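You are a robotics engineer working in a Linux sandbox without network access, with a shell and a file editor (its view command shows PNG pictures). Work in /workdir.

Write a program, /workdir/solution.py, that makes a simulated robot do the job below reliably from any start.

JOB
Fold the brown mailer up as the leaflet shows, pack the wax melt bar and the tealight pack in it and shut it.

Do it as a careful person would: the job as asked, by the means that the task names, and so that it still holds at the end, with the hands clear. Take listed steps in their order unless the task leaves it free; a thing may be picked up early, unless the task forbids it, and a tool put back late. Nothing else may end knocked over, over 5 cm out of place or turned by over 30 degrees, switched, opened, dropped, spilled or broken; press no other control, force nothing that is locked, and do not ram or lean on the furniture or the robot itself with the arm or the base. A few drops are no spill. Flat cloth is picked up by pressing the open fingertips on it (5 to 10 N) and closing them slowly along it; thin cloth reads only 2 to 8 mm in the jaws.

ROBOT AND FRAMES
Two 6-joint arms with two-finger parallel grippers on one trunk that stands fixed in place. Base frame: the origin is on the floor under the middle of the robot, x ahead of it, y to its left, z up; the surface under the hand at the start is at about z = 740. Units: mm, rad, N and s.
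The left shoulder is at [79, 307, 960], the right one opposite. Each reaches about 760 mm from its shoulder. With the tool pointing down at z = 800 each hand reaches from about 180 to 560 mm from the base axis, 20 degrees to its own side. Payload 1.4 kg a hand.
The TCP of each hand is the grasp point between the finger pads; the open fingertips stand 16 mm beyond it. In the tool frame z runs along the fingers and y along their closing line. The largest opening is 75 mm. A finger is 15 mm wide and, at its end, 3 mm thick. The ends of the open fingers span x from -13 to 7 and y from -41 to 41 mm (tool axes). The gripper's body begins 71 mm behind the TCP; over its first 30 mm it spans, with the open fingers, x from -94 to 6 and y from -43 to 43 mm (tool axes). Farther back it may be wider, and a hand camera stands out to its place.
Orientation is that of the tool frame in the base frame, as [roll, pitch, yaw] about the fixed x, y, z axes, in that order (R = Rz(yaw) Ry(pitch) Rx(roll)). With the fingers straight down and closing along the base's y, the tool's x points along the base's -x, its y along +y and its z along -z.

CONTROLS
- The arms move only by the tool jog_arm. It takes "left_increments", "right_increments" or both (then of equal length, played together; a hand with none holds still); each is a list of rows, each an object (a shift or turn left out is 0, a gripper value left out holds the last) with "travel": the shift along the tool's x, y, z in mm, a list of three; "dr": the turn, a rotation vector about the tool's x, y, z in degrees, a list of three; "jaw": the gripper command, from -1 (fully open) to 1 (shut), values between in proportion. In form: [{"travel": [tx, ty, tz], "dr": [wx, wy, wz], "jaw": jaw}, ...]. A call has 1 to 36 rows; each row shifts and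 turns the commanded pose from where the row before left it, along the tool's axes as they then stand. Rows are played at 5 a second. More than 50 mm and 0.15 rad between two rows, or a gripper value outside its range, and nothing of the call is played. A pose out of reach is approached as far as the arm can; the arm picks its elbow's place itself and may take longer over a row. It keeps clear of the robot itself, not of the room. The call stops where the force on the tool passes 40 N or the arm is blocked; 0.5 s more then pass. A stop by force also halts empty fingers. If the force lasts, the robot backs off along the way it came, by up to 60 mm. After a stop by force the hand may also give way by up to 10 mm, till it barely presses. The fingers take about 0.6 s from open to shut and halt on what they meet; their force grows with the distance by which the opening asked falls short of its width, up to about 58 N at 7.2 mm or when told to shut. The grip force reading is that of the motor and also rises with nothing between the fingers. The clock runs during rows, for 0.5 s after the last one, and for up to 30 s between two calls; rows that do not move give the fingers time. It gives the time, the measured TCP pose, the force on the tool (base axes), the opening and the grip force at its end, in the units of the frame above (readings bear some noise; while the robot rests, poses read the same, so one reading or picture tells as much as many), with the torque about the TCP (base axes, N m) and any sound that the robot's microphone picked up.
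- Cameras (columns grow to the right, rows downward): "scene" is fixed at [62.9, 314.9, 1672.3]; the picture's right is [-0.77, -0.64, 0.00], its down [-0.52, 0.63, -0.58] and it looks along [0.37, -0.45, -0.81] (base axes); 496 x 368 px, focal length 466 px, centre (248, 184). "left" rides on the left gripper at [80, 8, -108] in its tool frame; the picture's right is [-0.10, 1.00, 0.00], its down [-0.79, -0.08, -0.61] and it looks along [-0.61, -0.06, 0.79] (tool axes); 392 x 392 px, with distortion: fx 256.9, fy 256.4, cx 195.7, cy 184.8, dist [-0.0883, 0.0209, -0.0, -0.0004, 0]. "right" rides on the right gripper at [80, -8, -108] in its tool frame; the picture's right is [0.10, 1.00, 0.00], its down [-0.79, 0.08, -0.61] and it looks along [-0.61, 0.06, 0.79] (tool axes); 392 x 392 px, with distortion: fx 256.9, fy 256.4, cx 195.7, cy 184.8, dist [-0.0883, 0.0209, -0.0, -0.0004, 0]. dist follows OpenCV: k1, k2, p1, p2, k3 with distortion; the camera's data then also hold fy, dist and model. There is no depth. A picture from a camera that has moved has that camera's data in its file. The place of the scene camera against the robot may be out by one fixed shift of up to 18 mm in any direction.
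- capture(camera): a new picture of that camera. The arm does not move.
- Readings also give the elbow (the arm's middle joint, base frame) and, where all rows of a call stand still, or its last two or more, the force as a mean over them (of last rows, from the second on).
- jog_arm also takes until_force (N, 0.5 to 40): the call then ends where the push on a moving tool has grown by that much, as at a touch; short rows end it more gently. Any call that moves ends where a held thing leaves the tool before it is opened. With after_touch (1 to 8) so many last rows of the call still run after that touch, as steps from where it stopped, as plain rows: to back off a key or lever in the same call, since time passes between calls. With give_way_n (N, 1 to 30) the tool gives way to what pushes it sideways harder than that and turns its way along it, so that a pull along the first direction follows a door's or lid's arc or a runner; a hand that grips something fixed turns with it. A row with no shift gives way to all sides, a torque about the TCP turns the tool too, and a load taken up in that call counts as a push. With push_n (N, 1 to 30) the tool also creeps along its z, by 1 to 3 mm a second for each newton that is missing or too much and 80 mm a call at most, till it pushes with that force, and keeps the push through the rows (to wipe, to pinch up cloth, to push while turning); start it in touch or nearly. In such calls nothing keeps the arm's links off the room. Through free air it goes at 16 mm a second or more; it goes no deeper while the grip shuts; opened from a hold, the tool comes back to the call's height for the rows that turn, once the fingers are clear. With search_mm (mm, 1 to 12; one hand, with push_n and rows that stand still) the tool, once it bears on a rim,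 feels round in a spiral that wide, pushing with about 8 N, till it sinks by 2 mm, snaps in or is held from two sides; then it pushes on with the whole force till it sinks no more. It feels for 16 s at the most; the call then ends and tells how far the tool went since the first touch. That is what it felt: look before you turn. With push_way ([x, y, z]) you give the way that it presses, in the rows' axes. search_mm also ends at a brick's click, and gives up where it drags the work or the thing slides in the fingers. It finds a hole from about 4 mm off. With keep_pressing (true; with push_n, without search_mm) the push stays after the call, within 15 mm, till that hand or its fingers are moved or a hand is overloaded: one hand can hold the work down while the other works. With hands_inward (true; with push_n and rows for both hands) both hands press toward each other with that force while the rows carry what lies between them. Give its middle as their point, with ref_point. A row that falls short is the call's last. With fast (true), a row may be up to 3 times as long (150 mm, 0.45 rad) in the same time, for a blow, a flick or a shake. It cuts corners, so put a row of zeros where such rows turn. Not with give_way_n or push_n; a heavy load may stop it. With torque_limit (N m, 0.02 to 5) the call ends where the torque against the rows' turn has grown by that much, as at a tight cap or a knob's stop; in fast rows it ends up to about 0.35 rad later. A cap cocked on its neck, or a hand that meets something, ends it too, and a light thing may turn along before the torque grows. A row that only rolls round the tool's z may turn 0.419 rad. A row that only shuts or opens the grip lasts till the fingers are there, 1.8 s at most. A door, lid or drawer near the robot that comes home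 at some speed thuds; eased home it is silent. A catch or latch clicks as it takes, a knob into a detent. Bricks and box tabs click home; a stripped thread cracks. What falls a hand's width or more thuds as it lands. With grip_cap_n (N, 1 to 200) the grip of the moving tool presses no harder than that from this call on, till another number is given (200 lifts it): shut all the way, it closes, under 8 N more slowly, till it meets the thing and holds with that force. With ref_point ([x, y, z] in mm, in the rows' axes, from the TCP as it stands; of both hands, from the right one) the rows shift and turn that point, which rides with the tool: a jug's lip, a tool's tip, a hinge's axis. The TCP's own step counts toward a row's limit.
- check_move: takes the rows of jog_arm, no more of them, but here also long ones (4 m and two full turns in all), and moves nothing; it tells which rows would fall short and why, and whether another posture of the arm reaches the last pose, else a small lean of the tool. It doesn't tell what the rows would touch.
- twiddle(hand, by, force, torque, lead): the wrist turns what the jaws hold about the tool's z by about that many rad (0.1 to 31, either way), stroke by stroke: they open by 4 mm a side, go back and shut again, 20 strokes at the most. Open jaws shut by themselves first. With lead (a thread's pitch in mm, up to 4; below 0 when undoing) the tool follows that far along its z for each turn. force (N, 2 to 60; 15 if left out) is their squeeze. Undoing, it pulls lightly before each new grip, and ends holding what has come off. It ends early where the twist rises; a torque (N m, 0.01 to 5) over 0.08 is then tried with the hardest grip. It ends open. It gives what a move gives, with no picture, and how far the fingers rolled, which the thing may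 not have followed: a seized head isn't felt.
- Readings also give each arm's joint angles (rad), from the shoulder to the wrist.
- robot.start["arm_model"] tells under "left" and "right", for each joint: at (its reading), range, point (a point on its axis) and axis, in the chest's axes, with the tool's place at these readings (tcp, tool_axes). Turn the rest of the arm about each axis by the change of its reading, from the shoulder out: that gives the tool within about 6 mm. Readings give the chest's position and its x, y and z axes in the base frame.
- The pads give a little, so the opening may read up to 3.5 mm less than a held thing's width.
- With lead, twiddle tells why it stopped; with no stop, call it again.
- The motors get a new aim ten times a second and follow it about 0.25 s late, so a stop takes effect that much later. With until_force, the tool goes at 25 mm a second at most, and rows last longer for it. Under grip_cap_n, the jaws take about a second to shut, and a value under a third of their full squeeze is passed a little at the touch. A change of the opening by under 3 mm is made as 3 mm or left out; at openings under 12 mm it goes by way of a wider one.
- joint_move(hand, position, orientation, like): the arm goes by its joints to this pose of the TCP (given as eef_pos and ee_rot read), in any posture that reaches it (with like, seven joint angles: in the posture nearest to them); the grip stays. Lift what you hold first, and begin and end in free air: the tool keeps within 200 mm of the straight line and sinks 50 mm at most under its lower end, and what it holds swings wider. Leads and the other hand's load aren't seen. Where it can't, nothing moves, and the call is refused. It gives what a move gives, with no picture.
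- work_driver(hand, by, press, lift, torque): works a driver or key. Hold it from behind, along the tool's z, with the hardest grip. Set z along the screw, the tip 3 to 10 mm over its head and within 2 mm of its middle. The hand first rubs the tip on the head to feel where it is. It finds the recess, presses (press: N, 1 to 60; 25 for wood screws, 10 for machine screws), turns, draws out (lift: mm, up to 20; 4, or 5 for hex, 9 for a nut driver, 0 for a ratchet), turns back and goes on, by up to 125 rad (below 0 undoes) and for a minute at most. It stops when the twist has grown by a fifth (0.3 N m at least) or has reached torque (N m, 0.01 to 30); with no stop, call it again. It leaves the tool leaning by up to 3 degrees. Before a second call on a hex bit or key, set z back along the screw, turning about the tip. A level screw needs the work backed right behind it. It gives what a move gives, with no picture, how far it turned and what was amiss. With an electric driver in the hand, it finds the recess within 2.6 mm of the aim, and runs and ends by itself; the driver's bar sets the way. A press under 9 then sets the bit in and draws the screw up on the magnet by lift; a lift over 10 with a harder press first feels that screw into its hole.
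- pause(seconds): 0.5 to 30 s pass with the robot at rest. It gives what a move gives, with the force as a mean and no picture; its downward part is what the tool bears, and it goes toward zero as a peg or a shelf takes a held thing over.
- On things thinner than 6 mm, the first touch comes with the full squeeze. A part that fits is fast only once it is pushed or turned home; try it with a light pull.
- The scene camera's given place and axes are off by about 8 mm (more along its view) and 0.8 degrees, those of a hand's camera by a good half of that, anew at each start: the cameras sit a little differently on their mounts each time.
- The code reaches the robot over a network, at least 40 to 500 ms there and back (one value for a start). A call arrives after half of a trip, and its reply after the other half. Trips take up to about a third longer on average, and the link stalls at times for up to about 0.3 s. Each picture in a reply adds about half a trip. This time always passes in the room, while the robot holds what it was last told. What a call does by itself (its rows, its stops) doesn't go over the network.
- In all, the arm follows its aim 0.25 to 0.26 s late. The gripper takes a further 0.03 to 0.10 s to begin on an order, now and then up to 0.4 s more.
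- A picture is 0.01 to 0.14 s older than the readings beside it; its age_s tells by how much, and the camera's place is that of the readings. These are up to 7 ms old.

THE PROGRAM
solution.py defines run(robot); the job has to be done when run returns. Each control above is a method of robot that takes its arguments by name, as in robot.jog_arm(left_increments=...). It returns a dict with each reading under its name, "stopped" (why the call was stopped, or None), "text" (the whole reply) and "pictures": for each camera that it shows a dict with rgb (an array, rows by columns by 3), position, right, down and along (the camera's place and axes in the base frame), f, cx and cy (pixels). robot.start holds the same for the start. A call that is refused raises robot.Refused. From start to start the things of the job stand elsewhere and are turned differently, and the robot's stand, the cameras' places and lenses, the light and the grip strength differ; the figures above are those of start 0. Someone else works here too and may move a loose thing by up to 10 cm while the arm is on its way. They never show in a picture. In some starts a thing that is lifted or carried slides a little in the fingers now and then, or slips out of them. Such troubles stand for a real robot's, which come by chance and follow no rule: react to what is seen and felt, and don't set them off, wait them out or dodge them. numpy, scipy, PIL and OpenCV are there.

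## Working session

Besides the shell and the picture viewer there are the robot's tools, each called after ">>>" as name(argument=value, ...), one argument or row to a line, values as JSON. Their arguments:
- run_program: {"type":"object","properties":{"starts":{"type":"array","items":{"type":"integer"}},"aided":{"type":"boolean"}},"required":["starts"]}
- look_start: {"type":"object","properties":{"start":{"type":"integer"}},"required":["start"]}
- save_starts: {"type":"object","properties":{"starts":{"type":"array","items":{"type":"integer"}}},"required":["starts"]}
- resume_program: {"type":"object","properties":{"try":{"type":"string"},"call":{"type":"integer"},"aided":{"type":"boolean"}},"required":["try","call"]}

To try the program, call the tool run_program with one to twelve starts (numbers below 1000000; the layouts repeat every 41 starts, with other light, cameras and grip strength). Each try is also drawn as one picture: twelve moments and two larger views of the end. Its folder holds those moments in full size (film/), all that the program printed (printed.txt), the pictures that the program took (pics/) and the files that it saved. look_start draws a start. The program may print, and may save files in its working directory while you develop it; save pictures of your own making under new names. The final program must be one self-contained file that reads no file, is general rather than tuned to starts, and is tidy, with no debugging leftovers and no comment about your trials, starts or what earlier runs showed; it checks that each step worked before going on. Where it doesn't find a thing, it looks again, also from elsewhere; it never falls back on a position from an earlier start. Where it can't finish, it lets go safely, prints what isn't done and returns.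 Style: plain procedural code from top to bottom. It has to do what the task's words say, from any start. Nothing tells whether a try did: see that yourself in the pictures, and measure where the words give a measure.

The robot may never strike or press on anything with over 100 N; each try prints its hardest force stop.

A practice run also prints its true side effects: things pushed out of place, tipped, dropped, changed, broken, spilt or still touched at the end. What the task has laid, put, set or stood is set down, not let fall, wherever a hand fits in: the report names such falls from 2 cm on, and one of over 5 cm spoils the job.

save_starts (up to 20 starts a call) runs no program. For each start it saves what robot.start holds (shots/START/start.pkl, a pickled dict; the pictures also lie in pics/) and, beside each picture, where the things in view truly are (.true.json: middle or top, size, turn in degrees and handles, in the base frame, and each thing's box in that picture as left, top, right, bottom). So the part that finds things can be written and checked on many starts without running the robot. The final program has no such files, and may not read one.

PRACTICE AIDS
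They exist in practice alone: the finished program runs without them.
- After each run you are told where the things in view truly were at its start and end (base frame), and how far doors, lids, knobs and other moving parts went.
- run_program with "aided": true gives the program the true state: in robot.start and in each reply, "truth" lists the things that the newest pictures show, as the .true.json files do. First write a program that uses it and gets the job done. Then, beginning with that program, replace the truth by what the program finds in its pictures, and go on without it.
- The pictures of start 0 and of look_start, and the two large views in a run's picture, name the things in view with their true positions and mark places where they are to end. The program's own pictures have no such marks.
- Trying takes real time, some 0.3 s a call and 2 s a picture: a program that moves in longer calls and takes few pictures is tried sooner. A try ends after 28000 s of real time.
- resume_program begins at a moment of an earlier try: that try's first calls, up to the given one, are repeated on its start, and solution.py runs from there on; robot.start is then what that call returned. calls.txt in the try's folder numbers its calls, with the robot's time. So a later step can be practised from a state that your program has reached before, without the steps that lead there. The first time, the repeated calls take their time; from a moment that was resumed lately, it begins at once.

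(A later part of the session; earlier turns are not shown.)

```bash
cd /workdir/dev; cat steps.py
```

```text
# ---------------------------------------------------------------- the mailer's own frame

HALF_DEPTH, WALL, LID, FLAP = 51.5, 63.0, 99.6, 58.0


def sind(degrees):
    return np.sin(np.radians(degrees))


def cosd(degrees):
    return np.cos(np.radians(degrees))


def place(point, along, edge, force=(0, 0, 0), opening=None):
    """A waypoint given in the mailer's frame, mirrored along x for the other hand."""
    flip = vec(state.mirror, 1, 1)
    pose = state.box @ tool(flip * point, flip * along, flip * edge)
    return way(pose, state.box[:3, :3] @ (flip * force), opening)


def where(side):
    """The fingertips in the mailer's (mirrored) frame."""
    return apply(invert(state.box), tip(side)[:3, 3]) * vec(state.mirror, 1, 1)


def slope(degrees, end=-1):
    """Direction up a wall that stands at this angle; end is -1 at the front and +1 at the back."""
    return vec(0, end * cosd(degrees), sind(degrees))


def on_wall(x, degrees, radius, end=-1):
    return vec(x, end * HALF_DEPTH, 1.5) + radius * slope(degrees, end)


def hold_down(side, point, along, edge, force=24):
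    move(speed=160, **{side: place(point + vec(0, 0, 3) - 70 * unit(along), along, edge, opening=0)})
    landed = touch(side, place(point + vec(0, 0, 3), along, edge).pose)
    move(rest=1, **{side: way(landed, (0, 0, -force))})


def back_off(side, distance, opening=None):
    """Let the push die away, then draw the hand back along its fingers."""
    pose = goal(side)
    move(speed=140, **{side: [way(pose, opening=opening), way(pose, opening=opening), pose @ frame(origin=(0, 0, -distance))]})



def flat_pose(x, y, degrees):
    return frame(about(EZ, degrees), (x, y, TABLE_Z))


def heading(pose):
    return np.degrees(np.arctan2(pose[1, 0], pose[0, 0]))


def slide_blank(target):
    """One stroke: both hands press on the flat blank and slide it toward `target`."""
    middle = vec(0, 60, 0)
    swing = (heading(target) - heading(state.box) + 180) % 360 - 180
    swing = swing / np.ceil(abs(swing) / 55 + 1e-6)

    def pose(share):
        centre = (1 - share) * apply(state.box, middle) + share * apply(target, middle)
        return flat_pose(*centre[:2], heading(state.box) + share * swing) @ frame(origin=-middle)

    spots = np.array([(x, y, 3) for x in range(-190, 191, 10) for y in range(-90, 251, 10) if abs(x) <= 55 or abs(y) <= 30], float)
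    grips, leans = {}, {}
    for side, sign in zip(SIDES, (1, -1)):
        wish = vec(min(apply(pose(0.5), middle)[0], 430), apply(pose(0.5), middle)[1] + sign * 110, TABLE_Z)
        grips[side] = spots[np.argmin(np.linalg.norm(apply(pose(0.5), spots) - wish, axis=1))]
        leans[side] = vec(0.25, -0.25 * sign, -1)

    def hand(side, share, height=0, force=(0, 0, 0)):
        return way(tool(apply(pose(share), grips[side]) + height * EZ, leans[side], -EX), force, 0)

    move(speed=200, **{side: [hand(side, 0, 70), hand(side, 0, 12)] for side in SIDES})
    move(speed=35, rest=1, **{side: hand(side, 0, -4) for side in SIDES})
    landed = {side: tip(side)[:3, 3] - apply(pose(0), grips[side]) for side in SIDES}
    for side in SIDES:
        grips[side] = grips[side] + pose(0)[:3, :3].T @ landed[side]
    paths = {}
    for side in SIDES:
        paths[side] = [hand(side, 0, 0, -PRESS * EZ)]
        for share in np.linspace(0.1, 1, 10):
            along = unit(apply(pose(share), grips[side]) - apply(pose(share - 0.1), grips[side]))
            paths[side].append(hand(side, share, 0, PRESS * (0.4 * along - EZ)))
    move(speed=70, rest=1, **paths)
    for side in SIDES:
        state.arms[side].goal = read_joints(side)
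    move(speed=200, **{side: [goal(side), frame(origin=(0, 0, 70)) @ goal(side)] for side in SIDES})
    return pose(1)

PRESS = 6


def lift_lid_edge(side, push, top):
    """Push on the tuck flap's edge with one open finger and carry it up by friction."""
    gap, lean = 60, 8
    lengths = vec(WALL, LID, FLAP)

    def finger(y, z, degrees, force=(0, 0, 0)):
        return place(vec(0, y, z) + gap / 2 * slope(degrees), -slope(90 - degrees, 1), -EX, force, gap)

    def contact():
        return (where(side) - gap / 2 * slope(lean))[1:]

    edge = HALF_DEPTH + lengths.sum()
    move(speed=160, **{side: [finger(edge + 12, max(contact()[1], 40), lean), finger(edge + 11, 20, lean)]})
    touch(side, finger(edge + 10, 0, lean).pose, depth=4)
    y, z = contact()
    move(speed=20, rest=1, **{side: [finger(y, z, lean, (0, -force, -3)) for force in np.linspace(0, 8, 5)]})
    move(speed=20, **{side: finger(contact()[0], z, lean, (0, -push, -2))})
    y, path = contact()[0] - lengths.sum(), []
    for root in np.arange(1.5, top + 0.1, 1.5):
        bends = np.cumsum([root, 1.15 * root, 0.4 * min(root, 16)])
        force = -push * slope(bends[2], 1) + (0.8 + root / 12) * slope(bends[2] + 90, 1)
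        point = vec(y + lengths @ cosd(bends), z + lengths @ sind(bends))
        path.append(finger(*point, lean + bends[2], force))
    move(speed=60, rest=top // 3, **{side: path})
    say('lifted')
    move(speed=150, **{side: finger(*point + vec(32, 0), lean + bends[2])})


def scoop(radius, degrees, end, force=0.0, elevation=35):
    """Closed fingers that come from behind the lid, at a place measured from the front or back crease."""
    point = vec(0, end * HALF_DEPTH, 1.5) + radius * slope(degrees, 1)
    return place(point, -slope(elevation, 1), -EX, force * slope(degrees + 90, 1), 0)


def reach_under(side, edge, depth=14):
    move(speed=140, **{side: [scoop(edge + 55, 20, 1), scoop(edge + 35, 7, 1), scoop(edge + 20, 0.5, 1)]})
    move(speed=50, **{side: scoop(edge - depth, 0.5, 1)})


def start_front_crease(side, holder):
    """With the front wall held on the table, swing the rest of the blank up about the front crease."""
    hold_down(holder, vec(0, -78, 0), -slope(50), -EX, 16)
    reach_under(side, WALL + LID); say('under')
    move(speed=110, **{side: [scoop(245, 10, -1, 1), scoop(240, 22, -1, 1), scoop(225, 35, -1, 1), scoop(190, 48, -1, 1),
                              scoop(130, 58, -1, 1.5), scoop(82, 64, -1, 2.5)]})
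    say('in')
    move(speed=60, rest=8, **{side: scoop(80, 80, -1, 3)})
    say('up'); cap('scene')
    move(speed=110, **{side: [scoop(90, 55, -1), scoop(150, 35, -1), scoop(245, 12, -1), scoop(330, 10, -1)]})
    say('left')
    move(speed=30, **{holder: [way(goal(holder)), place(on_wall(0, 50, 30) + vec(0, 0, 4), -slope(60), -EX)]})
    move(speed=120, **{holder: [place(vec(0, -85, 85), -slope(60), -EX), place(vec(0, -150, 70), -slope(45), -EX)]})


def bend_wall(side, end, start, peak, hold=8, beyond=0.0, radius=47):
    """Push the front or back wall over from outside and keep it there while the crease sets."""
    def finger(degrees, force=0.0):
        point = on_wall(0, degrees, radius, end) - 5 * slope(degrees + 90, end) + beyond * EY
        return place(point, -slope(38, end), -EX, force * slope(degrees + 90, end), 0)

    force = peak / 25
    move(speed=70, **{side: [finger(a, force * a / peak) for a in np.linspace(start, peak, 8)]})
    for _ in range(2):
        behind = (goal(side) - tip(side))[:3, 3] @ state.box[:3, :3] @ slope(peak + 90, end)
        say('behind %.1f' % behind)
        force += np.clip(0.25 * behind, -3, 3)
        move(rest=int(hold * 2), **{side: finger(peak, force)})
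    show(side,'peak')
    move(speed=80, **{side: [finger(a) for a in np.linspace(peak - 10, 45, 6)]})
    say('rest')


def front_pinch(degrees, radius, x=0, lean=0, force=(0, 0, 0), opening=None):
    along = -cosd(lean) * slope(degrees) + sind(lean) * EX
    return place(on_wall(x, degrees, radius), along, -EX, force, opening)


def carry_box(side, target, height=3.0):
    """Slide the pinched mailer to another place on the table."""
    grip = invert(state.box) @ goal(side)
    raised = frame(origin=(0, 0, height))
    move(speed=90, **{side: [raised @ blend(state.box, target, share) @ grip for share in np.linspace(0, 1, 7)] + [target @ grip]})
    state.box = target


def pinch_front(side, x, lean, degrees):
    move(speed=150, **{side: [front_pinch(degrees, 130, x, lean, opening=40), front_pinch(degrees, 80, x, lean)]})
    move(speed=60, rest=1, **{side: front_pinch(degrees, 38, x, lean)})
    move(rest=4, **{side: front_pinch(degrees, 38, x, lean, opening=0)})


def let_go(side, distance=70, opening=40):
    pose = goal(side)
    move(speed=120, **{side: [way(pose), way(pose, opening=opening), way(pose), way(pose), pose @ frame(origin=(0, 0, -distance))]})


def side_finger(point, elevation, lean=25, force=(0, 0, 0), gap=0):
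    """The inner fingertip of a hand that comes from the side, leaning away from the lid."""
    down = vec(-cosd(elevation), 0, -sind(elevation))
    return place(point + gap / 2 * vec(sind(elevation), 0, -cosd(elevation)), cosd(lean) * down + sind(lean) * EY, -EY, force, gap)


def push_ear(side, end, wall, peak, hold=8):
    up = slope(wall, end)
    inward = slope(wall + 90, end)

    def finger(degrees, radius=36, force=0.0):
        out, ahead = cosd(degrees) * EX + sind(degrees) * inward, cosd(degrees) * inward - sind(degrees) * EX
        return side_finger(on_wall(84.9, wall, 30, end) + radius * out - 5 * ahead, 32, 20 + 10 * end, -force * EX)

    move(speed=150, **{side: [finger(-10, 85), finger(-16, 50), finger(-20, 36)]})
    move(speed=50, **{side: [finger(a, 36, max(0, a - 30) / 60) for a in np.linspace(0, 60, 4)]})
    move(speed=50, **{side: [finger(a, 36, max(0, a - 30) / 60) for a in np.linspace(75, peak, 4)]})
    move(rest=hold * 4, **{side: finger(peak, 36, (peak - 30) / 60)})
    say('peak')
    move(speed=90, **{side: [finger(a) for a in np.linspace(peak - 15, 50, 4)] + [finger(30, 80)]})
    say('rest')


def straddle(inner, outer, lean=25, force=(0, 0, 0)):
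    """Open fingers with their tips at two places (x, z) of the side wall's cross-section."""
    across = vec(*outer) - inner
    elevation = 90 + np.degrees(np.arctan2(across[1], across[0]))
    return side_finger(vec(inner[0], -4, inner[1]), elevation, lean, force, np.linalg.norm(across))


def swung(pose, point, axis, degrees):
    """The pose turned about a line that is given in the mailer's (mirrored) frame."""
    flip = vec(state.mirror, 1, 1)
    hinge = state.box @ frame(origin=flip * point)
    return hinge @ frame(about(flip * axis, state.mirror * degrees)) @ invert(hinge) @ pose


def raise_side(side, holder):
    held = goal(holder)
    move(speed=120, **{holder: [way(held, (0, 0, -3)), way(swung(held, vec(-88, 0, 0), EY, -9), (0, 0, -3))],
                       side: [side_finger(vec(250, 0, 75), 40), side_finger(vec(243, 0, 40), 40)]})
    say('lifted'); cap(side)
    move(speed=70, **{side: [side_finger(vec(236, 0, 16), 40), side_finger(vec(203, 0, 16), 40)]})
    move(speed=60, **{holder: [way(held), way(held, (0, 0, -14))], side: [side_finger(vec(195, 0, 30), 38)]})
    say('scooped')
    move(speed=80, **{side: [side_finger(vec(160, 0, 45), 35), side_finger(vec(120, 0, 48), 35)]})
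    move(speed=60, rest=10, **{side: [side_finger(vec(92, 0, 48), 35, force=(-2, 0, 0))]})
    say('up')
    move(speed=80, **{side: [side_finger(vec(130, 0, 40), 35), side_finger(vec(160, 0, 40), 35)]})


def ear_pinch(wall, height, force=(0, 0, 0), opening=None):
    """Fingers astride the far back ear."""
    up, inward = slope(wall, 1), slope(wall + 90, 1)
    return place(on_wall(-87, wall, height, 1) + 27 * inward, -slope(wall + 28, 1), -EY, force, opening)


def square_back_wall(side, wall):
    move(speed=150, **{side: [ear_pinch(wall, 140, opening=40), ear_pinch(wall, 85)]}); cap(side)
    move(speed=60, rest=1, **{side: ear_pinch(wall, 30)})
    move(rest=4, **{side: ear_pinch(wall, 30, opening=0)}); say('ear pinched'); print(state.reply[side+'_opening'])
    move(speed=50, rest=2, **{side: [ear_pinch(a, 30, (0, 0, -12 * k / 4)) for k, a in enumerate(np.linspace(wall, 103, 5))]}); cap(side)
    show(side, 'squared')


def push_lid_back(side, peak):
    def finger(lid, off=4):
        return lid_finger(vec(92, 58, off), lid, 35, 35, push=(0, 0, lid / 25))

    move(speed=150, **{side: [lid_finger(vec(150, 110, 70), 0, 35, 35), finger(0, 30)]})
    move(speed=70, rest=12, **{side: [finger(a) for a in np.linspace(0, peak, 5)]})
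    say('lid back')
    move(speed=150, **{side: [finger(peak / 2, 20), lid_finger(vec(170, 90, 60), 0, 35, 30), side_finger(vec(205, 0, 90), 40), side_finger(vec(190, 0, 50), 35)]})


def astride(z, gap, force=0, elevation=90, far=False):
    """Fingers astride the near or far side wall."""
    state.mirror *= -1 if far else 1
    point = side_finger(vec(85 - gap / 2, -4, z), elevation, 25, (0, 0, -force), gap)
    state.mirror *= -1 if far else 1
    return point


def roll_side(side):
    move(speed=60, **{side: [side_finger(vec(130, 0, 48), 35), side_finger(vec(102, 0, 48), 35)]})
    move(speed=80, **{side: [side_finger(vec(108, 0, 70), 35, gap=20), side_finger(vec(112, 0, 100), 35, gap=60), straddle((60, 106), (102, 44))]})
    show(side, 'over')
    move(speed=50, **{side: [straddle((36, 70), (96, 38), force=(0, 0, -1))]})
    show(side, 'level')
    move(speed=40, **{side: [straddle((38, 42), (93, 28), force=(0, 0, -2)), straddle((50, 22), (92, 17), force=(0, 0, -2)), straddle((58, 14), (91, 13))]})
    show(side, '65'); cap(side)


def shut_side(side):
    move(speed=15, rest=4, **{side: [straddle((85, 18), (85.1, 18))]})
    show(side, 'shut'); print(state.reply[side + '_opening'])


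def seat_side(side):
    for grip, push in ((12, 15), (18, 18)):
        move(speed=70, **{side: [astride(20, 28), astride(44, 28)]})
        move(rest=6, options=dict(grip_cap_n=grip), **{side: astride(44, 0)})
        move(speed=25, rest=4, **{side: [astride(38, 0, push), astride(20, 0, push)]}); show(side, 'wiped')
        if "click" in state.reply["text"]:
            return True
        move(rest=2, **{side: astride(30, 28)})
    return False


def pack(side, item, height, floor):
    sign = 1 if side == "left" else -1
    edge = item[:3, 0] * np.sign(item[1, 0]) * -sign
    grasp = tool(item[:3, 3] + 8 * EZ, -EZ, edge)
    fly(**{side: way(frame(origin=(0, 0, 110)) @ grasp, opening=72)}); cap(side)
    move(speed=100, rest=1, **{side: grasp}); show(side, 'at item')
    move(rest=6, options=dict(grip_cap_n=14), **{side: way(grasp, opening=0)})
    print(state.reply[side + '_opening'], state.reply[side + '_finger_force'])
    state.mirror = -sign
    down = place(vec(0, 2, floor + 8), -EZ, -EX).pose
    move(speed=130, **{side: [frame(origin=(0, 0, 95)) @ grasp, frame(origin=(0, 0, 92 - floor)) @ down]}); cap(side); show(side, 'over')
    move(speed=60, rest=1, **{side: frame(origin=(0, 0, -2)) @ down}); show(side, 'down')
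    move(rest=2, **{side: way(goal(side), opening=50)})
    move(speed=100, **{side: [frame(origin=(0, 0, 100 - floor)) @ down, frame(origin=(0, sign * 220, 110 - floor)) @ down]}); cap(side)
    for n in ('wax melt bar', 'tealight pack'):
        t = SEEN[n]; print(n, apply(invert(true_box()), t['centre']), t['yaw'] - SEEN['brown mailer']['yaw'], t['tilt'])


def lid_finger(point, lid, elevation, swing=0, gap=0, push=(0, 0, 0)):
    """The front fingertip at (across, up the lid, off its inner face); the hand comes from the side."""
    axes = np.stack([EX, slope(90 + lid, 1), slope(180 + lid, 1)], 1)
    back = vec(cosd(elevation) * cosd(swing), sind(elevation), cosd(elevation) * sind(swing))
    middle = point - gap / 2 * vec(-sind(swing), 0, cosd(swing))
    return place(on_wall(0, 90, WALL, 1) + axes @ middle, -axes @ back, -axes[:, 1], axes @ push, gap)


def pinch_lid(side, lid):
    fly(**{side: lid_finger(vec(190, 130, 20), lid, 35, 5, gap=40)})
    move(speed=120, **{side: lid_finger(vec(150, 92, 25), lid, 25, 5, gap=40)}); settle(side); cap(side)
    move(speed=90, **{side: lid_finger(vec(62, 50, 20), lid, 25, 5, gap=40)})
    move(rest=4, **{side: lid_finger(vec(62, 50, 0), lid, 25, 0)})
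    move(rest=1, **{side: lid_finger(vec(62, 50, 0), -5, 25, push=(0, -5, 0))}); show(side, 'lid held')


def crease_flap(side, lid, peak):
    def finger(degrees, x=45, radius=42):
        point = vec(x, LID + radius * cosd(degrees) + 5 * sind(degrees), radius * sind(degrees) - 5 * cosd(degrees))
        return lid_finger(point, lid, 25, 5, push=max(degrees, 0) / 50 * vec(0, -sind(degrees), cosd(degrees)))

    fly(**{side: finger(-30, 150, 50)})
    move(speed=120, **{side: finger(-30)}); cap(side); show(side, 'behind flap')
    move(speed=70, rest=15, **{side: [finger(a) for a in np.linspace(-10, peak, 9)]}); cap(side); show(side, 'flap peak')
    move(speed=110, **{side: [finger(a) for a in np.linspace(peak - 15, 60, 4)] + [finger(50, 150)]}); cap(side); say('flap rest')


def fold_wing(side, lid, peak):
    def finger(degrees, gap=60, radius=36):
        point = vec(77 + radius * cosd(degrees), 48, radius * sind(degrees)) + 3 * vec(sind(degrees), 0, -cosd(degrees))
        return lid_finger(point, lid, 22, 5, gap=gap)

    move(speed=140, **{side: lid_finger(vec(160, 68, -14), lid, 22, 5, gap=10)}); settle(side)
    move(speed=100, **{side: finger(-22, 10)}); show(side, 'behind wing')
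    move(speed=70, **{side: [finger(a, 10) for a in (0, 20, 40)] + [finger(60, 60), finger(75, 70), finger(75, 70), finger(90, 70), finger(110, 70), finger(130, 60)]}); cap(side); show(side, 'wing 130')
    gap = 36 * sind(peak) + 4.5
    move(speed=40, rest=12, **{side: [finger(peak - 10, 40), finger(peak, gap)]}); cap(side); show(side, 'wing peak')


def both(make):
    """The same waypoints for both hands, each on its own side of the mailer."""
    paths = {}
    for side, state.mirror in zip(SIDES, (-1, 1)):
        paths[side] = make()
    return paths


def wing_pinch(lid, degrees, depth=18, gap=0, elevation=25):
    point = vec(77 + depth * cosd(degrees), 50, depth * sind(degrees)) + gap / 2 * vec(-sind(degrees), 0, cosd(degrees))
    point[1] += (depth - 18) * np.tan(np.radians(elevation))
    return lid_finger(point, lid, elevation, degrees, gap)


def wing_clamp(lid, x, off, gap):
    return lid_finger(vec(x, 50 + (x - 60) * 0.3, off), lid, 24, 0, gap)
```

```bash
cd /workdir/dev; cat main.py; echo -------; cat e26.py; echo -------; cat e28.py; echo ------; cat dbg.py; echo -----; cat loop.py
```

```text
def s_drag():
    look(); w,t=SEEN['wax melt bar'],SEEN['tealight pack']
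    target=flat_pose(np.clip((w['centre'][0]+t['centre'][0])/2,360,430),(w['centre'][1]+t['centre'][1])/2-75,5)
    for k in range(5):
        if abs(heading(state.box))<10 and np.linalg.norm(state.box[:2,3]-target[:2,3])<20: break
        p=slide_blank(target); cap('left'); look()
def s_lift():
    move(speed=160,right=place(vec(0,-40,90),-slope(56),-EX,opening=0),left=place(vec(0,255,100),-slope(82,1),-EX,opening=60))
    hold_down('right',vec(0,-6,0),-slope(56),-EX,16); cap('left'); look()
    for k in range(3):
        lift_lid_edge('left',5,9)
        lift_lid_edge('left',7.5,21); say('set')
        if SEEN['back wall']['now']+SEEN['lid']['now']>3: break
def s_flap():
    reach_under('left',WALL+LID+FLAP,18); back_off('right',40); say('under')
    hold_down('right',vec(0,178,0),-slope(48),-EX,14); cap('left'); say('held')
    bend_wall('left',1,8,122,3,WALL+LID,42)
    back_off('right',60); back_off('left',50); cap('left'); look(); say('flap')
def s_crease():
    start_front_crease('left','right'); cap('right'); look(); say('crease')
def s_front():
    move(speed=160,left=[place(vec(0,300,200),-slope(50,1),-EX),place(vec(0,70,170),-slope(75,1),-EX)])
    hold_down('left',vec(0,30,0),-slope(75,1),-EX,16); cap('right'); look()
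    move(speed=100,right=[place(vec(0,-135,20),-slope(38),-EX,opening=0),place(vec(0,-100,8),-slope(38),-EX)])
    bend_wall('right',-1,25,152)
    back_off('left',150); back_off('right',50)
def s_back():
    cap('right'); look()
    move(speed=160,right=[place(vec(0,-110,130),-slope(55),-EX),place(vec(0,-35,100),-slope(70),-EX)],left=[place(vec(0,220,230),-slope(50,1),-EX),place(vec(0,300,130),-slope(35,1),-EX)])
    hold_down('right',vec(0,-5,0),-slope(70),-EX,16); cap('left'); look(); say('held')
    reach_under('left',WALL+LID)
    move(speed=100,left=[scoop(145,a,1,1) for a in (12,24,36,48)]+[scoop(120,56,1,1.5),scoop(90,62,1,2),scoop(76,32,1),scoop(50,50,1,1.5)]); say('low')
    bend_wall('left',1,60,108,3)
    back_off('right',110)
def s_turn():
    cap('right'); look()
    pinch_front('right',35,0,state.angles['front wall']); say('pinched')
    w,t=SEEN['wax melt bar'],SEEN['tealight pack']
    y=(w['centre'][1]+t['centre'][1])/2
    move(speed=200,left=tool(vec(330,330,960),vec(0.2,-0.2,-1),-EX))
    carry_box('right',flat_pose(410,y,-62)); say('turned')
    let_go('right')
    move(speed=200,right=tool(vec(330,y-260,900),vec(0.2,0.4,-1),-EX)); cap('left'); cap('right'); look()
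    pinch_front('left',-45,30,state.angles['front wall']); say('pinched')
    carry_box('left',flat_pose(410,y,-90)); cap('right'); look(); say('turned')
def ears(side,holder):
    move(rest=2,**{holder:way(goal(holder),(0,0,-14))}); cap(side); look(); say('press')
    push_ear(side,-1,state.angles['front wall'],143)
    cap(side); look()
    push_ear(side,1,state.angles['back wall'],148)
    cap(side); look()
def s_ears():
    ears('right','left')
def s_swap():
    state.mirror=-1
    move(speed=150,right=side_finger(vec(-150,-30,130),110))
    pinch_front('right',-50,30,state.angles['front wall']); state.mirror=1
    let_go('left',90); state.mirror=-1
    move(speed=150,left=side_finger(vec(170,-30,130),50)); cap('left'); look(); say('swapped')
def s_ears2():
    ears('left','right')
def s_raise():
    raise_side('left','right')
    w=state.angles['front wall']; g=goal('right')
    move(speed=40,rest=5,right=way(swung(g,vec(0,-51.5,1.5),EX,w-95),(0,0,-10))); cap('left'); say('nudge')
    move(speed=40,right=swung(g,vec(0,-51.5,1.5),EX,w-87))
    let_go('right',90); cap('left'); look(); say('free')
def s_square():
    square_back_wall('right',state.angles['back wall']); cap('left'); look()
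    push_lid_back('left',-52); cap('left'); look()
def s_roll():
    roll_side('left'); shut_side('left'); print(seat_side('left'))
def s_second():
    cap('left'); look(); state.mirror=1
    move(rest=4,options=dict(grip_cap_n=200),left=astride(30,0,far=True))
    let_go('right',90); move(rest=1,left=astride(30,0,12,far=True))
    fly(right=side_finger(vec(200,-10,130),50)); cap('right'); look(); say('second')
    raise_side('right','left'); cap('right'); look()
def s_roll2():
    roll_side('right'); shut_side('right'); print(seat_side('right'))
    move(speed=100,options=dict(grip_cap_n=200),right=[astride(30,30),astride(30,30),astride(95,30),side_finger(vec(220,-10,130),80)],left=[astride(30,30,0,far=True),astride(30,30,0,far=True),astride(95,30,far=True)])
    state.mirror=-1; move(speed=150,left=side_finger(vec(220,-10,130),80)); cap('scene'); look(); say('free')
def item(n):
    t=SEEN[n]; return flat_pose(*t['centre'][:2],t['yaw'])
def s_pack():
    pack('right',item('tealight pack'),19,3); look()
    pack('left',item('wax melt bar'),18,22); look(); say('packed')
STRICT=False
STEPS=[s_drag,s_lift,s_flap,s_crease,s_front,s_back,s_turn,s_ears,s_swap,s_ears2,s_raise,s_square,s_roll,s_second,s_roll2,s_pack]
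-------
def unload(side):
    arm=state.arms[side]; arm.goal=read_joints(side)
    move(rest=2,**{side:goal(side)})
def wall(side,tag): print(tag,'%.1f'%state.reply[side+'_opening'],'z%.0f f%.0f'%(where(side)[2],felt(side)[2]),' '.join('%s=%.1f'%(k,SEEN[n]['now']) for k,n in dict(fw='front wall',bw='back wall',ow=side+' outer wall',t=side+' wall top',iw=side+' inner wall').items()))
def tabx(side):
    o,t,i=[SEEN[side+n]['now'] for n in (' outer wall',' wall top',' inner wall')]
    return 88.2+63.1*cosd(o)+7*cosd(o+t)+63.8*cosd(o+t+i),t
def wall(side,tag): print(tag,'g%.1f F%.0f'%(state.reply[side+'_opening'],state.reply[side+'_finger_force']),'z%.0f f%.0f'%(where(side)[2],felt(side)[2]),'x=%.2f t=%.1f'%tabx(side),end=' | ')
def seat_side(side):
    move(speed=30, rest=5, options=dict(grip_cap_n=200), **{side: astride(17, 0)}); wall(side,'shut')
    unload(side); grip=goal(side); x0,_,z0=where(side)
    def at(tw,f,g=0): return way(swung(grip,vec(x0,0,45),EY,tw),(0,0,-f),g)
    done=False
    for cap_,push in ((10,0),(10,12),(10,16)):
        print()
        move(rest=1,**{side: at(0,0,14)})
        move(rest=5,options=dict(grip_cap_n=cap_), **{side: at(6,0)}); wall(side,'in')
        for tw in (6,4.5,3,2,1,0,-1):
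            move(rest=1, **{side: at(tw,push)}); wall(side,str(tw))
            if "click" in state.reply["text"]: done=True; break
        move(rest=1,**{side: at(0,0)})
        if done: break
    move(rest=1, **{side: astride(24,28)}); wall(side,'opened'); print()
    return done
def s_roll():
    move(speed=50,rest=2,right=ear_pinch(96,30,(0,0,-12))); cap('left'); look()
    roll_side('left')
    assert seat_side('left')
def s_second():
    cap('left'); look(); state.mirror=1
    move(speed=70,left=astride(30,28,far=True))
    move(rest=4,options=dict(grip_cap_n=200),left=astride(30,0,far=True))
    unload('right'); let_go('right',90); move(rest=1,left=astride(30,0,12,far=True))
    fly(right=side_finger(vec(200,-10,130),50)); cap('right'); look(); say('second')
    raise_side('right','left'); cap('right'); look()
def s_roll2():
    roll_side('right'); assert seat_side('right')
    unload('left')
    move(rest=3,options=dict(grip_cap_n=200),left=way(goal('left'),opening=30),right=way(goal('right'),opening=30))
    move(speed=100,right=[astride(95,30),astride(95,30),side_finger(vec(220,-10,130),80)],left=[astride(95,30,far=True)])
    state.mirror=-1; move(speed=150,left=side_finger(vec(220,-10,130),80)); cap('scene'); look(); say('free')
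STEPS=[s_roll,s_second,s_roll2,s_pack]; STRICT=False
-------
STRICT=False
def wing_pinch(lid, degrees, depth=20, gap=0, elevation=20):
    point = vec(77 + depth * cosd(degrees), 46, depth * sind(degrees)) + gap / 2 * vec(-sind(degrees), 0, cosd(degrees))
    point[1] += (depth - 20) * np.tan(np.radians(elevation))
    return lid_finger(point, lid, elevation, degrees, gap)
def wing_clamp(lid, x, off, gap):
    return lid_finger(vec(x, 44 + (x - 55) * 0.3, off), lid, 22, 0, gap)
def pair(make,l,r):
    state.mirror=-1; a=make(l); state.mirror=1; return dict(left=a,right=make(r))
def s_end():
    cap('scene'); look(); lid=state.lid=state.angles['lid']
    fly(**both(lambda: wing_pinch(lid,8,110,50)))
    move(speed=100,options=dict(grip_cap_n=200),**both(lambda: wing_pinch(lid,8,75,50)))
    for s in SIDES: settle(s); cap(s)
    move(speed=70,**both(lambda: wing_pinch(lid,8,20,50)))
    move(rest=5,**both(lambda: wing_pinch(lid,8))); show('left','pinched'); show('right')
    lid=-15
    move(speed=80,**both(lambda: [wing_pinch(lid,a) for a in (20,35,50,65,75)])); show('left','turned'); show('right')
    move(speed=70,rest=8,**pair(lambda p:[wing_pinch(lid,a) for a in p],(90,105,118),(72,70,68))); cap('scene'); show('left','L'); show('right')
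    move(speed=70,rest=8,**pair(lambda p:[wing_pinch(lid,a) for a in p],(95,80,70,70,68),(68,80,92,105,118))); cap('scene'); show('left','R'); show('right')
    move(speed=90,**both(lambda: [wing_pinch(lid,68),wing_pinch(lid,66,gap=26),wing_pinch(lid,66,gap=26),wing_pinch(lid,64,80,gap=26)])); cap('left');cap('right'); show('left','off'); show('right')
def s_clamp():
    look(); lid=state.angles['lid']
    move(speed=120,**both(lambda: [wing_pinch(lid,30,85,gap=40),wing_clamp(lid,135,36,56)]))
    for s in SIDES: settle(s); cap(s)
    move(speed=50,**both(lambda: [wing_clamp(lid,100,36,56),wing_clamp(lid,78,39,56),wing_clamp(lid,55,34,52)])); cap('left');cap('right'); show('left','in'); show('right')
    move(speed=30,rest=12,options=dict(grip_cap_n=25),**both(lambda: [wing_clamp(lid,52,2,0)])); cap('left');cap('right'); show('left','clamped %.1f'%state.reply['left_opening']); show('right')
    move(speed=70,options=dict(grip_cap_n=200),**both(lambda: [wing_clamp(lid,55,32,56),wing_clamp(lid,60,34,56),wing_clamp(lid,125,34,56)])); cap('left');cap('right'); show('left','out'); show('right')
STEPS=[s_end,s_clamp]
------

# ---- development helpers
import pickle, time, base64
np.set_printoptions(precision=1,suppress=True,linewidth=200)
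STRICT=True
RESUME=None
class Counter:
    def __init__(s,robot,n): s.robot,s.n,s.start,s.Refused=robot,n,robot.start,robot.Refused
    def __getattr__(s,name):
        def call(**k):
            r=getattr(s.robot,name)(**k); s.n+=1
            for t in r.get('truth',[]): SEEN[t['name'].replace('brown mailer ','')]=dict(t,call=s.n)
            for l in r.get('text','').splitlines():
                if any(w in l.lower() for w in ('sound','click','heard','thud')): print('SOUND',l)
            return r
        return call
SEEN={}; MARKS={}
def begin(robot):
    if RESUME is None:
        set_up(robot); state.robot=Counter(robot,0); state.mirror=1
        for t in robot.start.get('truth',[]): SEEN[t['name'].replace('brown mailer ','')]=dict(t,call=0)
        return None
    name,n,saved,seen=pickle.loads(base64.b64decode(RESUME))
    state.__dict__.update(saved); state.robot=Counter(robot,n); SEEN.update(seen)
    for a in state.arms.values(): a.__dict__.setdefault('trim',np.zeros(6)); a.__dict__.setdefault('adrift',True)
    return name
def mark(name):
    saved={k:v for k,v in state.__dict__.items() if k!='robot'}
    saved['reply']={k:v for k,v in state.reply.items() if k not in('pictures','truth')}
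    MARKS[name]=pickle.dumps((name,state.robot.n,saved,SEEN)); pickle.dump(MARKS,open('marks.pkl','wb'))
def truth():
    return {k:t for k,t in SEEN.items() if t['call']==state.robot.n} or SEEN
def true_box():
    t=SEEN['brown mailer']; return frame(about(EZ,t['yaw']),[t['centre'][0],t['centre'][1],740.])
def angles():
    ab=lambda n:''.join(w[0] for w in n.replace('wall top','top').split())
    new={n:t['now'] for n,t in sorted(SEEN.items()) if 'now' in t and abs(t['now']-LAST.get(n,0))>1.4}; LAST.update(new)
    return ' '.join(f"{ab(n)}={v:.0f}" for n,v in new.items())
def pose_text():
    m=SEEN['brown mailer']; return '[%.0f %.0f %.0f y%.0f t%.0f]'%(*m['centre'],m['yaw'],m['tilt'])+('' if m['call']==state.robot.n else '?')
def say(tag): print(tag,pose_text(),angles())
def show(side,tag=''):
    B=state.box; t=invert(B)@tip(side); g=invert(B)@goal(side)
    print(f"{tag} {side[0]} goal",g[:3,3],'err',t[:3,3]-g[:3,3],'felt',B[:3,:3].T@felt(side),pose_text(),angles())
def cap(c):
    return state.robot.capture(camera=c)['pictures'][c]
def look():
    state.box=true_box(); state.angles={n:t['now'] for n,t in SEEN.items() if 'now' in t}
VERBOSE=False
LAST={}
-----
def run(robot):
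    name=begin(robot); names=[s.__name__[2:] for s in STEPS]
    for s in STEPS[names.index(name) if name in names else 0:]:
        mark(s.__name__[2:]); s()
    mark('end')
```

```bash
cd /workdir/dev; ./b.sh -r 068 end motion.py dbg.py steps.py main.py e28.py loop.py; cat last.sh mont.py vis0.py; ls ../runs | tail -5
```

```text
resume 068_start35 call 263
#!/bin/bash
# usage: last.sh [cols] [scale] [n-th last]
cd /workdir/dev; R=$(ls -d ../runs/*/ | tail -${3:-1} | head -1); P=$R/pics
python3 mont.py ../v/m.png ${1:-4} ${2:-1} rot $(ls $P/*.png | grep -v /000_)
import sys, cv2, numpy as np, glob, os
# usage: mont.py out cols scale [rot] files...
out=sys.argv[1]; cols=int(sys.argv[2]); sc=float(sys.argv[3]); fs=sys.argv[4:]
rot=False
if fs[0]=='rot': rot=True; fs=fs[1:]
ims=[]
for f in fs:
    im=cv2.imread(f)
    if rot and ('left' in f or 'right' in f): im=im[::-1,::-1].copy()
    im=cv2.resize(im,None,fx=sc,fy=sc,interpolation=cv2.INTER_CUBIC if sc>1 else cv2.INTER_AREA)
    cv2.putText(im,os.path.basename(f)[:-4],(3,13),0,0.45,(0,0,0),3);cv2.putText(im,os.path.basename(f)[:-4],(3,13),0,0.45,(255,255,255),1)
    ims.append(im)
h=max(i.shape[0] for i in ims);w=max(i.shape[1] for i in ims)
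rows=(len(ims)+cols-1)//cols
M=np.zeros((h*rows,w*cols,3),np.uint8)
for k,im in enumerate(ims): M[k//cols*h:k//cols*h+im.shape[0],k%cols*w:k%cols*w+im.shape[1]]=im
cv2.imwrite(out,M)
import numpy as np, cv2, json
from scipy.spatial.transform import Rotation as Rot
def load(f):
    c=json.load(open(f[:-4]+'.json')); c['rgb']=cv2.imread(f)[:,:,::-1].copy()
    for k in ('position','right','down','along'): c[k]=np.array(c[k],float)
    return c
def camRt(c):
    R=np.array([c['right'],c['down'],c['along']]); u,_,v=np.linalg.svd(R); return (u@v).T,np.array(c['position'],float)
def proj(c,P,R=None,t=None):
    if R is None: R,t=camRt(c)
    q=(np.asarray(P,float)-t)@R; z=np.maximum(q[...,2],1e-3); x=q[...,0]/z; y=q[...,1]/z
    if 'dist' in c:
        k1,k2,p1,p2,k3=c['dist']; r2=np.minimum(x*x+y*y,2.0); d=1+k1*r2+k2*r2*r2+k3*r2**3
        x,y=x*d+2*p1*x*y+p2*(r2+2*x*x),y*d+p1*(r2+2*y*y)+2*p2*x*y
    return np.stack([c['f']*x+c['cx'],c.get('fy',c['f'])*y+c['cy']],-1)
def ortho(c,B,b,xr,yr,s,R=None,t=None):
    X,Y=np.meshgrid(np.arange(xr[0],xr[1],1/s),np.arange(yr[1],yr[0],-1/s))
    P=np.stack([X,Y,0*X],-1)@B.T+b
    uv=proj(c,P,R,t).astype(np.float32)
    return cv2.remap(c['rgb'],uv[...,0],uv[...,1],cv2.INTER_CUBIC)
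064_start35
065_start35
066_start35
067_start35
068_start35
```

>>> resume_program(
  try="068_start35",
  call=263,
  aided=true,
)

```text
start 35: the program ran to its end; ended at 560 s after 27 calls; force stops 0; side effects: order box right dust is still touched; picture: runs/069_start35/film.png
truly, at the start (base frame, mm): brown mailer middle [486.0, 11.0, 741.0], turned -92.0 degrees; wax melt bar middle [470.0, 294.0, 749.0], turned -107.0 degrees; brown mailer inside top [490.0, 10.0, 743.0], turned -92.0 degrees; tealight pack middle [482.0, -339.0, 749.0], turned -95.0 degrees; brown mailer left front ear middle [407.0, 120.0, 741.0], turned to -0.0 degrees (shut 90.0, open 0.0); brown mailer front wall middle [403.0, 13.0, 741.0], turned to 0.0 degrees (shut 90.0, open 0.0); brown mailer left outer wall middle [489.0, 130.0, 741.0], turned to -0.0 degrees (shut 90.0, open 0.0); brown mailer left wall top middle [490.0, 165.0, 741.0], turned to -0.0 degrees (shut 90.0, open 0.0); brown mailer left inner wall middle [491.0, 199.0, 741.0], turned to -0.0 degrees (shut 90.0, open 0.0); brown mailer right front ear middle [401.0, -95.0, 741.0], turned to -0.0 degrees (shut 90.0, open 0.0); brown mailer left back ear middle [570.0, 116.0, 741.0], turned to 0.0 degrees (shut 90.0, open 0.0); brown mailer back wall middle [569.0, 8.0, 741.0], turned to -0.0 degrees (shut 90.0, open 0.0); brown mailer right outer wall middle [482.0, -109.0, 741.0], turned to -0.0 degrees (shut 90.0, open 0.0); brown mailer right wall top middle [481.0, -144.0, 741.0], turned to -0.0 degrees (shut 90.0, open 0.0); brown mailer right back ear middle [564.0, -99.0, 741.0], turned to 0.0 degrees (shut 90.0, open 0.0); brown mailer right inner wall middle [480.0, -178.0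, 741.0], turned to -0.0 degrees (shut 90.0, open 0.0)
truly, at the end (base frame, mm): brown mailer middle [430.0, -31.0, 741.0], turned -92.0 degrees; wax melt bar middle [420.0, -15.0, 771.0], turned -105.0 degrees; tealight pack middle [428.0, -13.0, 752.0], turned -91.0 degrees; brown mailer right lid wing middle [483.0, -131.0, 855.0], turned to 26.8 degrees (shut 90.0, open 0.0); brown mailer left lid wing middle [482.0, 57.0, 858.0], turned to 54.7 degrees (shut 90.0, open 0.0); brown mailer right wall top middle [427.0, -116.0, 805.0], turned to 80.0 degrees (shut 90.0, open 0.0); brown mailer lid middle [496.0, -34.0, 852.0], turned to -18.3 degrees (shut 90.0, open 0.0); brown mailer tuck flap middle [507.0, -34.0, 927.0], turned to 26.2 degrees (shut 90.0, open 0.0); brown mailer right outer wall middle [427.0, -120.0, 773.0], turned to 89.6 degrees (shut 90.0, open 0.0); brown mailer right inner wall middle [427.0, -113.0, 775.0], turned to 99.2 degrees (shut 90.0, open 0.0); brown mailer left wall top middle [434.0, 54.0, 805.0], turned to 80.3 degrees (shut 90.0, open 0.0); brown mailer back wall middle [481.0, -33.0, 773.0], turned to 90.6 degrees (shut 90.0, open 0.0); brown mailer left outer wall middle [434.0, 57.0, 773.0], turned to 89.6 degrees (shut 90.0, open 0.0); brown mailer left inner wall middle [433.0, 50.0, 775.0], turned to 99.0 degrees (shut 90.0, open 0.0); brown mailer left front ear middle [404.0, 55.0, 772.0], turned to 89.5 degrees (shut 90.0, open 0.0); brown mailer front wall middle [379.0, -29.0, 773.0], turned to 89.5 degrees (shut 90.0, open 0.0)
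truly, parts that move: brown mailer left front ear turns from 90 (shut) to 0 (open) degrees: -0 at the start, -0 to 90.1 on the way, 89.5 at the end; brown mailer front wall turns from 90 (shut) to 0 (open) degrees: 0 at the start, 0 to 89.5 on the way, 89.5 at the end; brown mailer left outer wall turns from 90 (shut) to 0 (open) degrees: -0 at the start, -0 to 90.4 on the way, 89.6 at the end; brown mailer left wall top turns from 90 (shut) to 0 (open) degrees: -0 at the start, -0 to 95.3 on the way, 80.3 at the end; brown mailer left inner wall turns from 90 (shut) to 0 (open) degrees: -0 at the start, -0 to 111.3 on the way, 99 at the end; brown mailer right front ear turns from 90 (shut) to 0 (open) degrees: -0 at the start, -0 to 90.1 on the way, 89.5 at the end; brown mailer left back ear turns from 90 (shut) to 0 (open) degrees: 0 at the start, 0 to 90 on the way, 89.5 at the end; brown mailer back wall turns from 90 (shut) to 0 (open) degrees: -0 at the start, -0 to 91.9 on the way, 90.6 at the end
pinched l goal [-96.8  65.9 108.3] err [4.1 4.3 4.6] felt [-0.1 -0.4 -1.8] [447 -60 742 y-86 t0] bw=89 fw=89 lbe=90 lfe=89 liw=99 llw=8 low=90 lt=80 l=-18 rbe=90 rfe=90 riw=99 rlw=8 row=90 rt=80 tf=68
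 r goal [ 96.8  65.9 108.3] err [-1.8 -2.2 -4.2] felt [-0.6 -0.5  0.1] [447 -60 742 y-86 t0] 
turned l goal [-82.2  44.7 113.9] err [1.3 3.5 5.4] felt [-2.2 -4.5  2.4] [448 -66 749 y-86 t5] llw=75 l=-16 rlw=73
 r goal [ 82.2  44.7 113.9] err [-0.4  0.9  2. ] felt [ 1.7 -5.3  2.2] [448 -66 749 y-86 t5] 
STOP left hand out of reach, approached as far as the arm can: row 12 (row 12: the arm would meet the other arm; short by 2.0 mm and 0.052 rad)
L l goal [-22.4  17.2 132.9] err [-0. -0. -0.] felt [-0.1 -0.1 -0.7] [444 -128 750 y-65 t5]? llw=82 l=-22 rlw=99
 r goal [123.   64.5 110. ] err [0. 0. 0.] felt [ 0.1 -0.5 -0.5] [444 -128 750 y-65 t5]? 
R l goal [-84.5  45.5 113.7] err [-35.9  30.8   8.2] felt [  0.4 -15.8   8.3] [450 -13 753 y-102 t7] llw=92 l=-17 rlw=90 tf=54
 r goal [ 67.6  46.3 113.5] err [-38.1 -17.   11.2] felt [  9.4   7.  -11.7] [450 -13 753 y-102 t7] 
off l goal [-112.1   -0.4  148.6] err [-36.6  23.6  -3.3] felt [  3.6 -10.9   3.6] [461 -10 741 y-96 t0] llw=55 rlw=51
 r goal [112.1  -0.4 148.6] err [-22.8  -3.2  12.5] felt [ 1.6  5.5 -6.4] [461 -10 741 y-96 t0] 
IK left miss 3 lean 14 [0.09, 1.27, 0.42, 1.5, 0.51, -1.18]
in l goal [-55.   56.8 108.9] err [-13.1   6.3  -8.1] felt [ 3.7 -1.6  0.1] [442 -28 741 y-97 t0] bw=91 llw=60 rlw=49
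 r goal [ 55.   56.8 108.9] err [ -1.9 -28.6   5.2] felt [ 0.7 -0.8 -5.4] [442 -28 741 y-97 t0] 
clamped 0.4 l goal [-52.   62.3 106.3] err [-12.8   1.4 -17.2] felt [ 4.4  0.2 -0.7] [430 -31 742 y-92 t0] llw=55 l=-15 rlw=12 tf=5
 r goal [ 52.   62.3 106.3] err [ -3.3 -24.   22.4] felt [ 0.5 -1.1 -6.5] [430 -31 742 y-92 t0] 
IK left miss 2 lean 10 [0.1, 1.29, 0.42, 1.5, 0.47, -1.25]
out l goal [-124.3   66.7  128.1] err [ -9.2  24.6 -20.7] felt [ 1.3  0.6 -0.6] [430 -31 741 y-92 t0] l=-18 rlw=27 tf=26
 r goal [125.   64.9 128.4] err [-4.9 -5.5 11.5] felt [ 0.9  0.4 -1.8] [430 -31 741 y-92 t0]
```

```bash
cd /workdir/dev; ./last.sh 4 0.8; ls ../runs/069_start35/pics | head -50
```

```text
312_left.json
312_left.png
313_scene.json
313_scene.png
316_left.json
316_left.png
317_right.json
317_right.png
322_scene.json
322_scene.png
324_scene.json
324_scene.png
326_left.json
326_left.png
327_right.json
327_right.png
329_left.json
329_left.png
330_right.json
330_right.png
332_left.json
332_left.png
333_right.json
333_right.png
335_left.json
335_left.png
336_right.json
336_right.png
338_left.json
338_left.png
339_right.json
339_right.png
```

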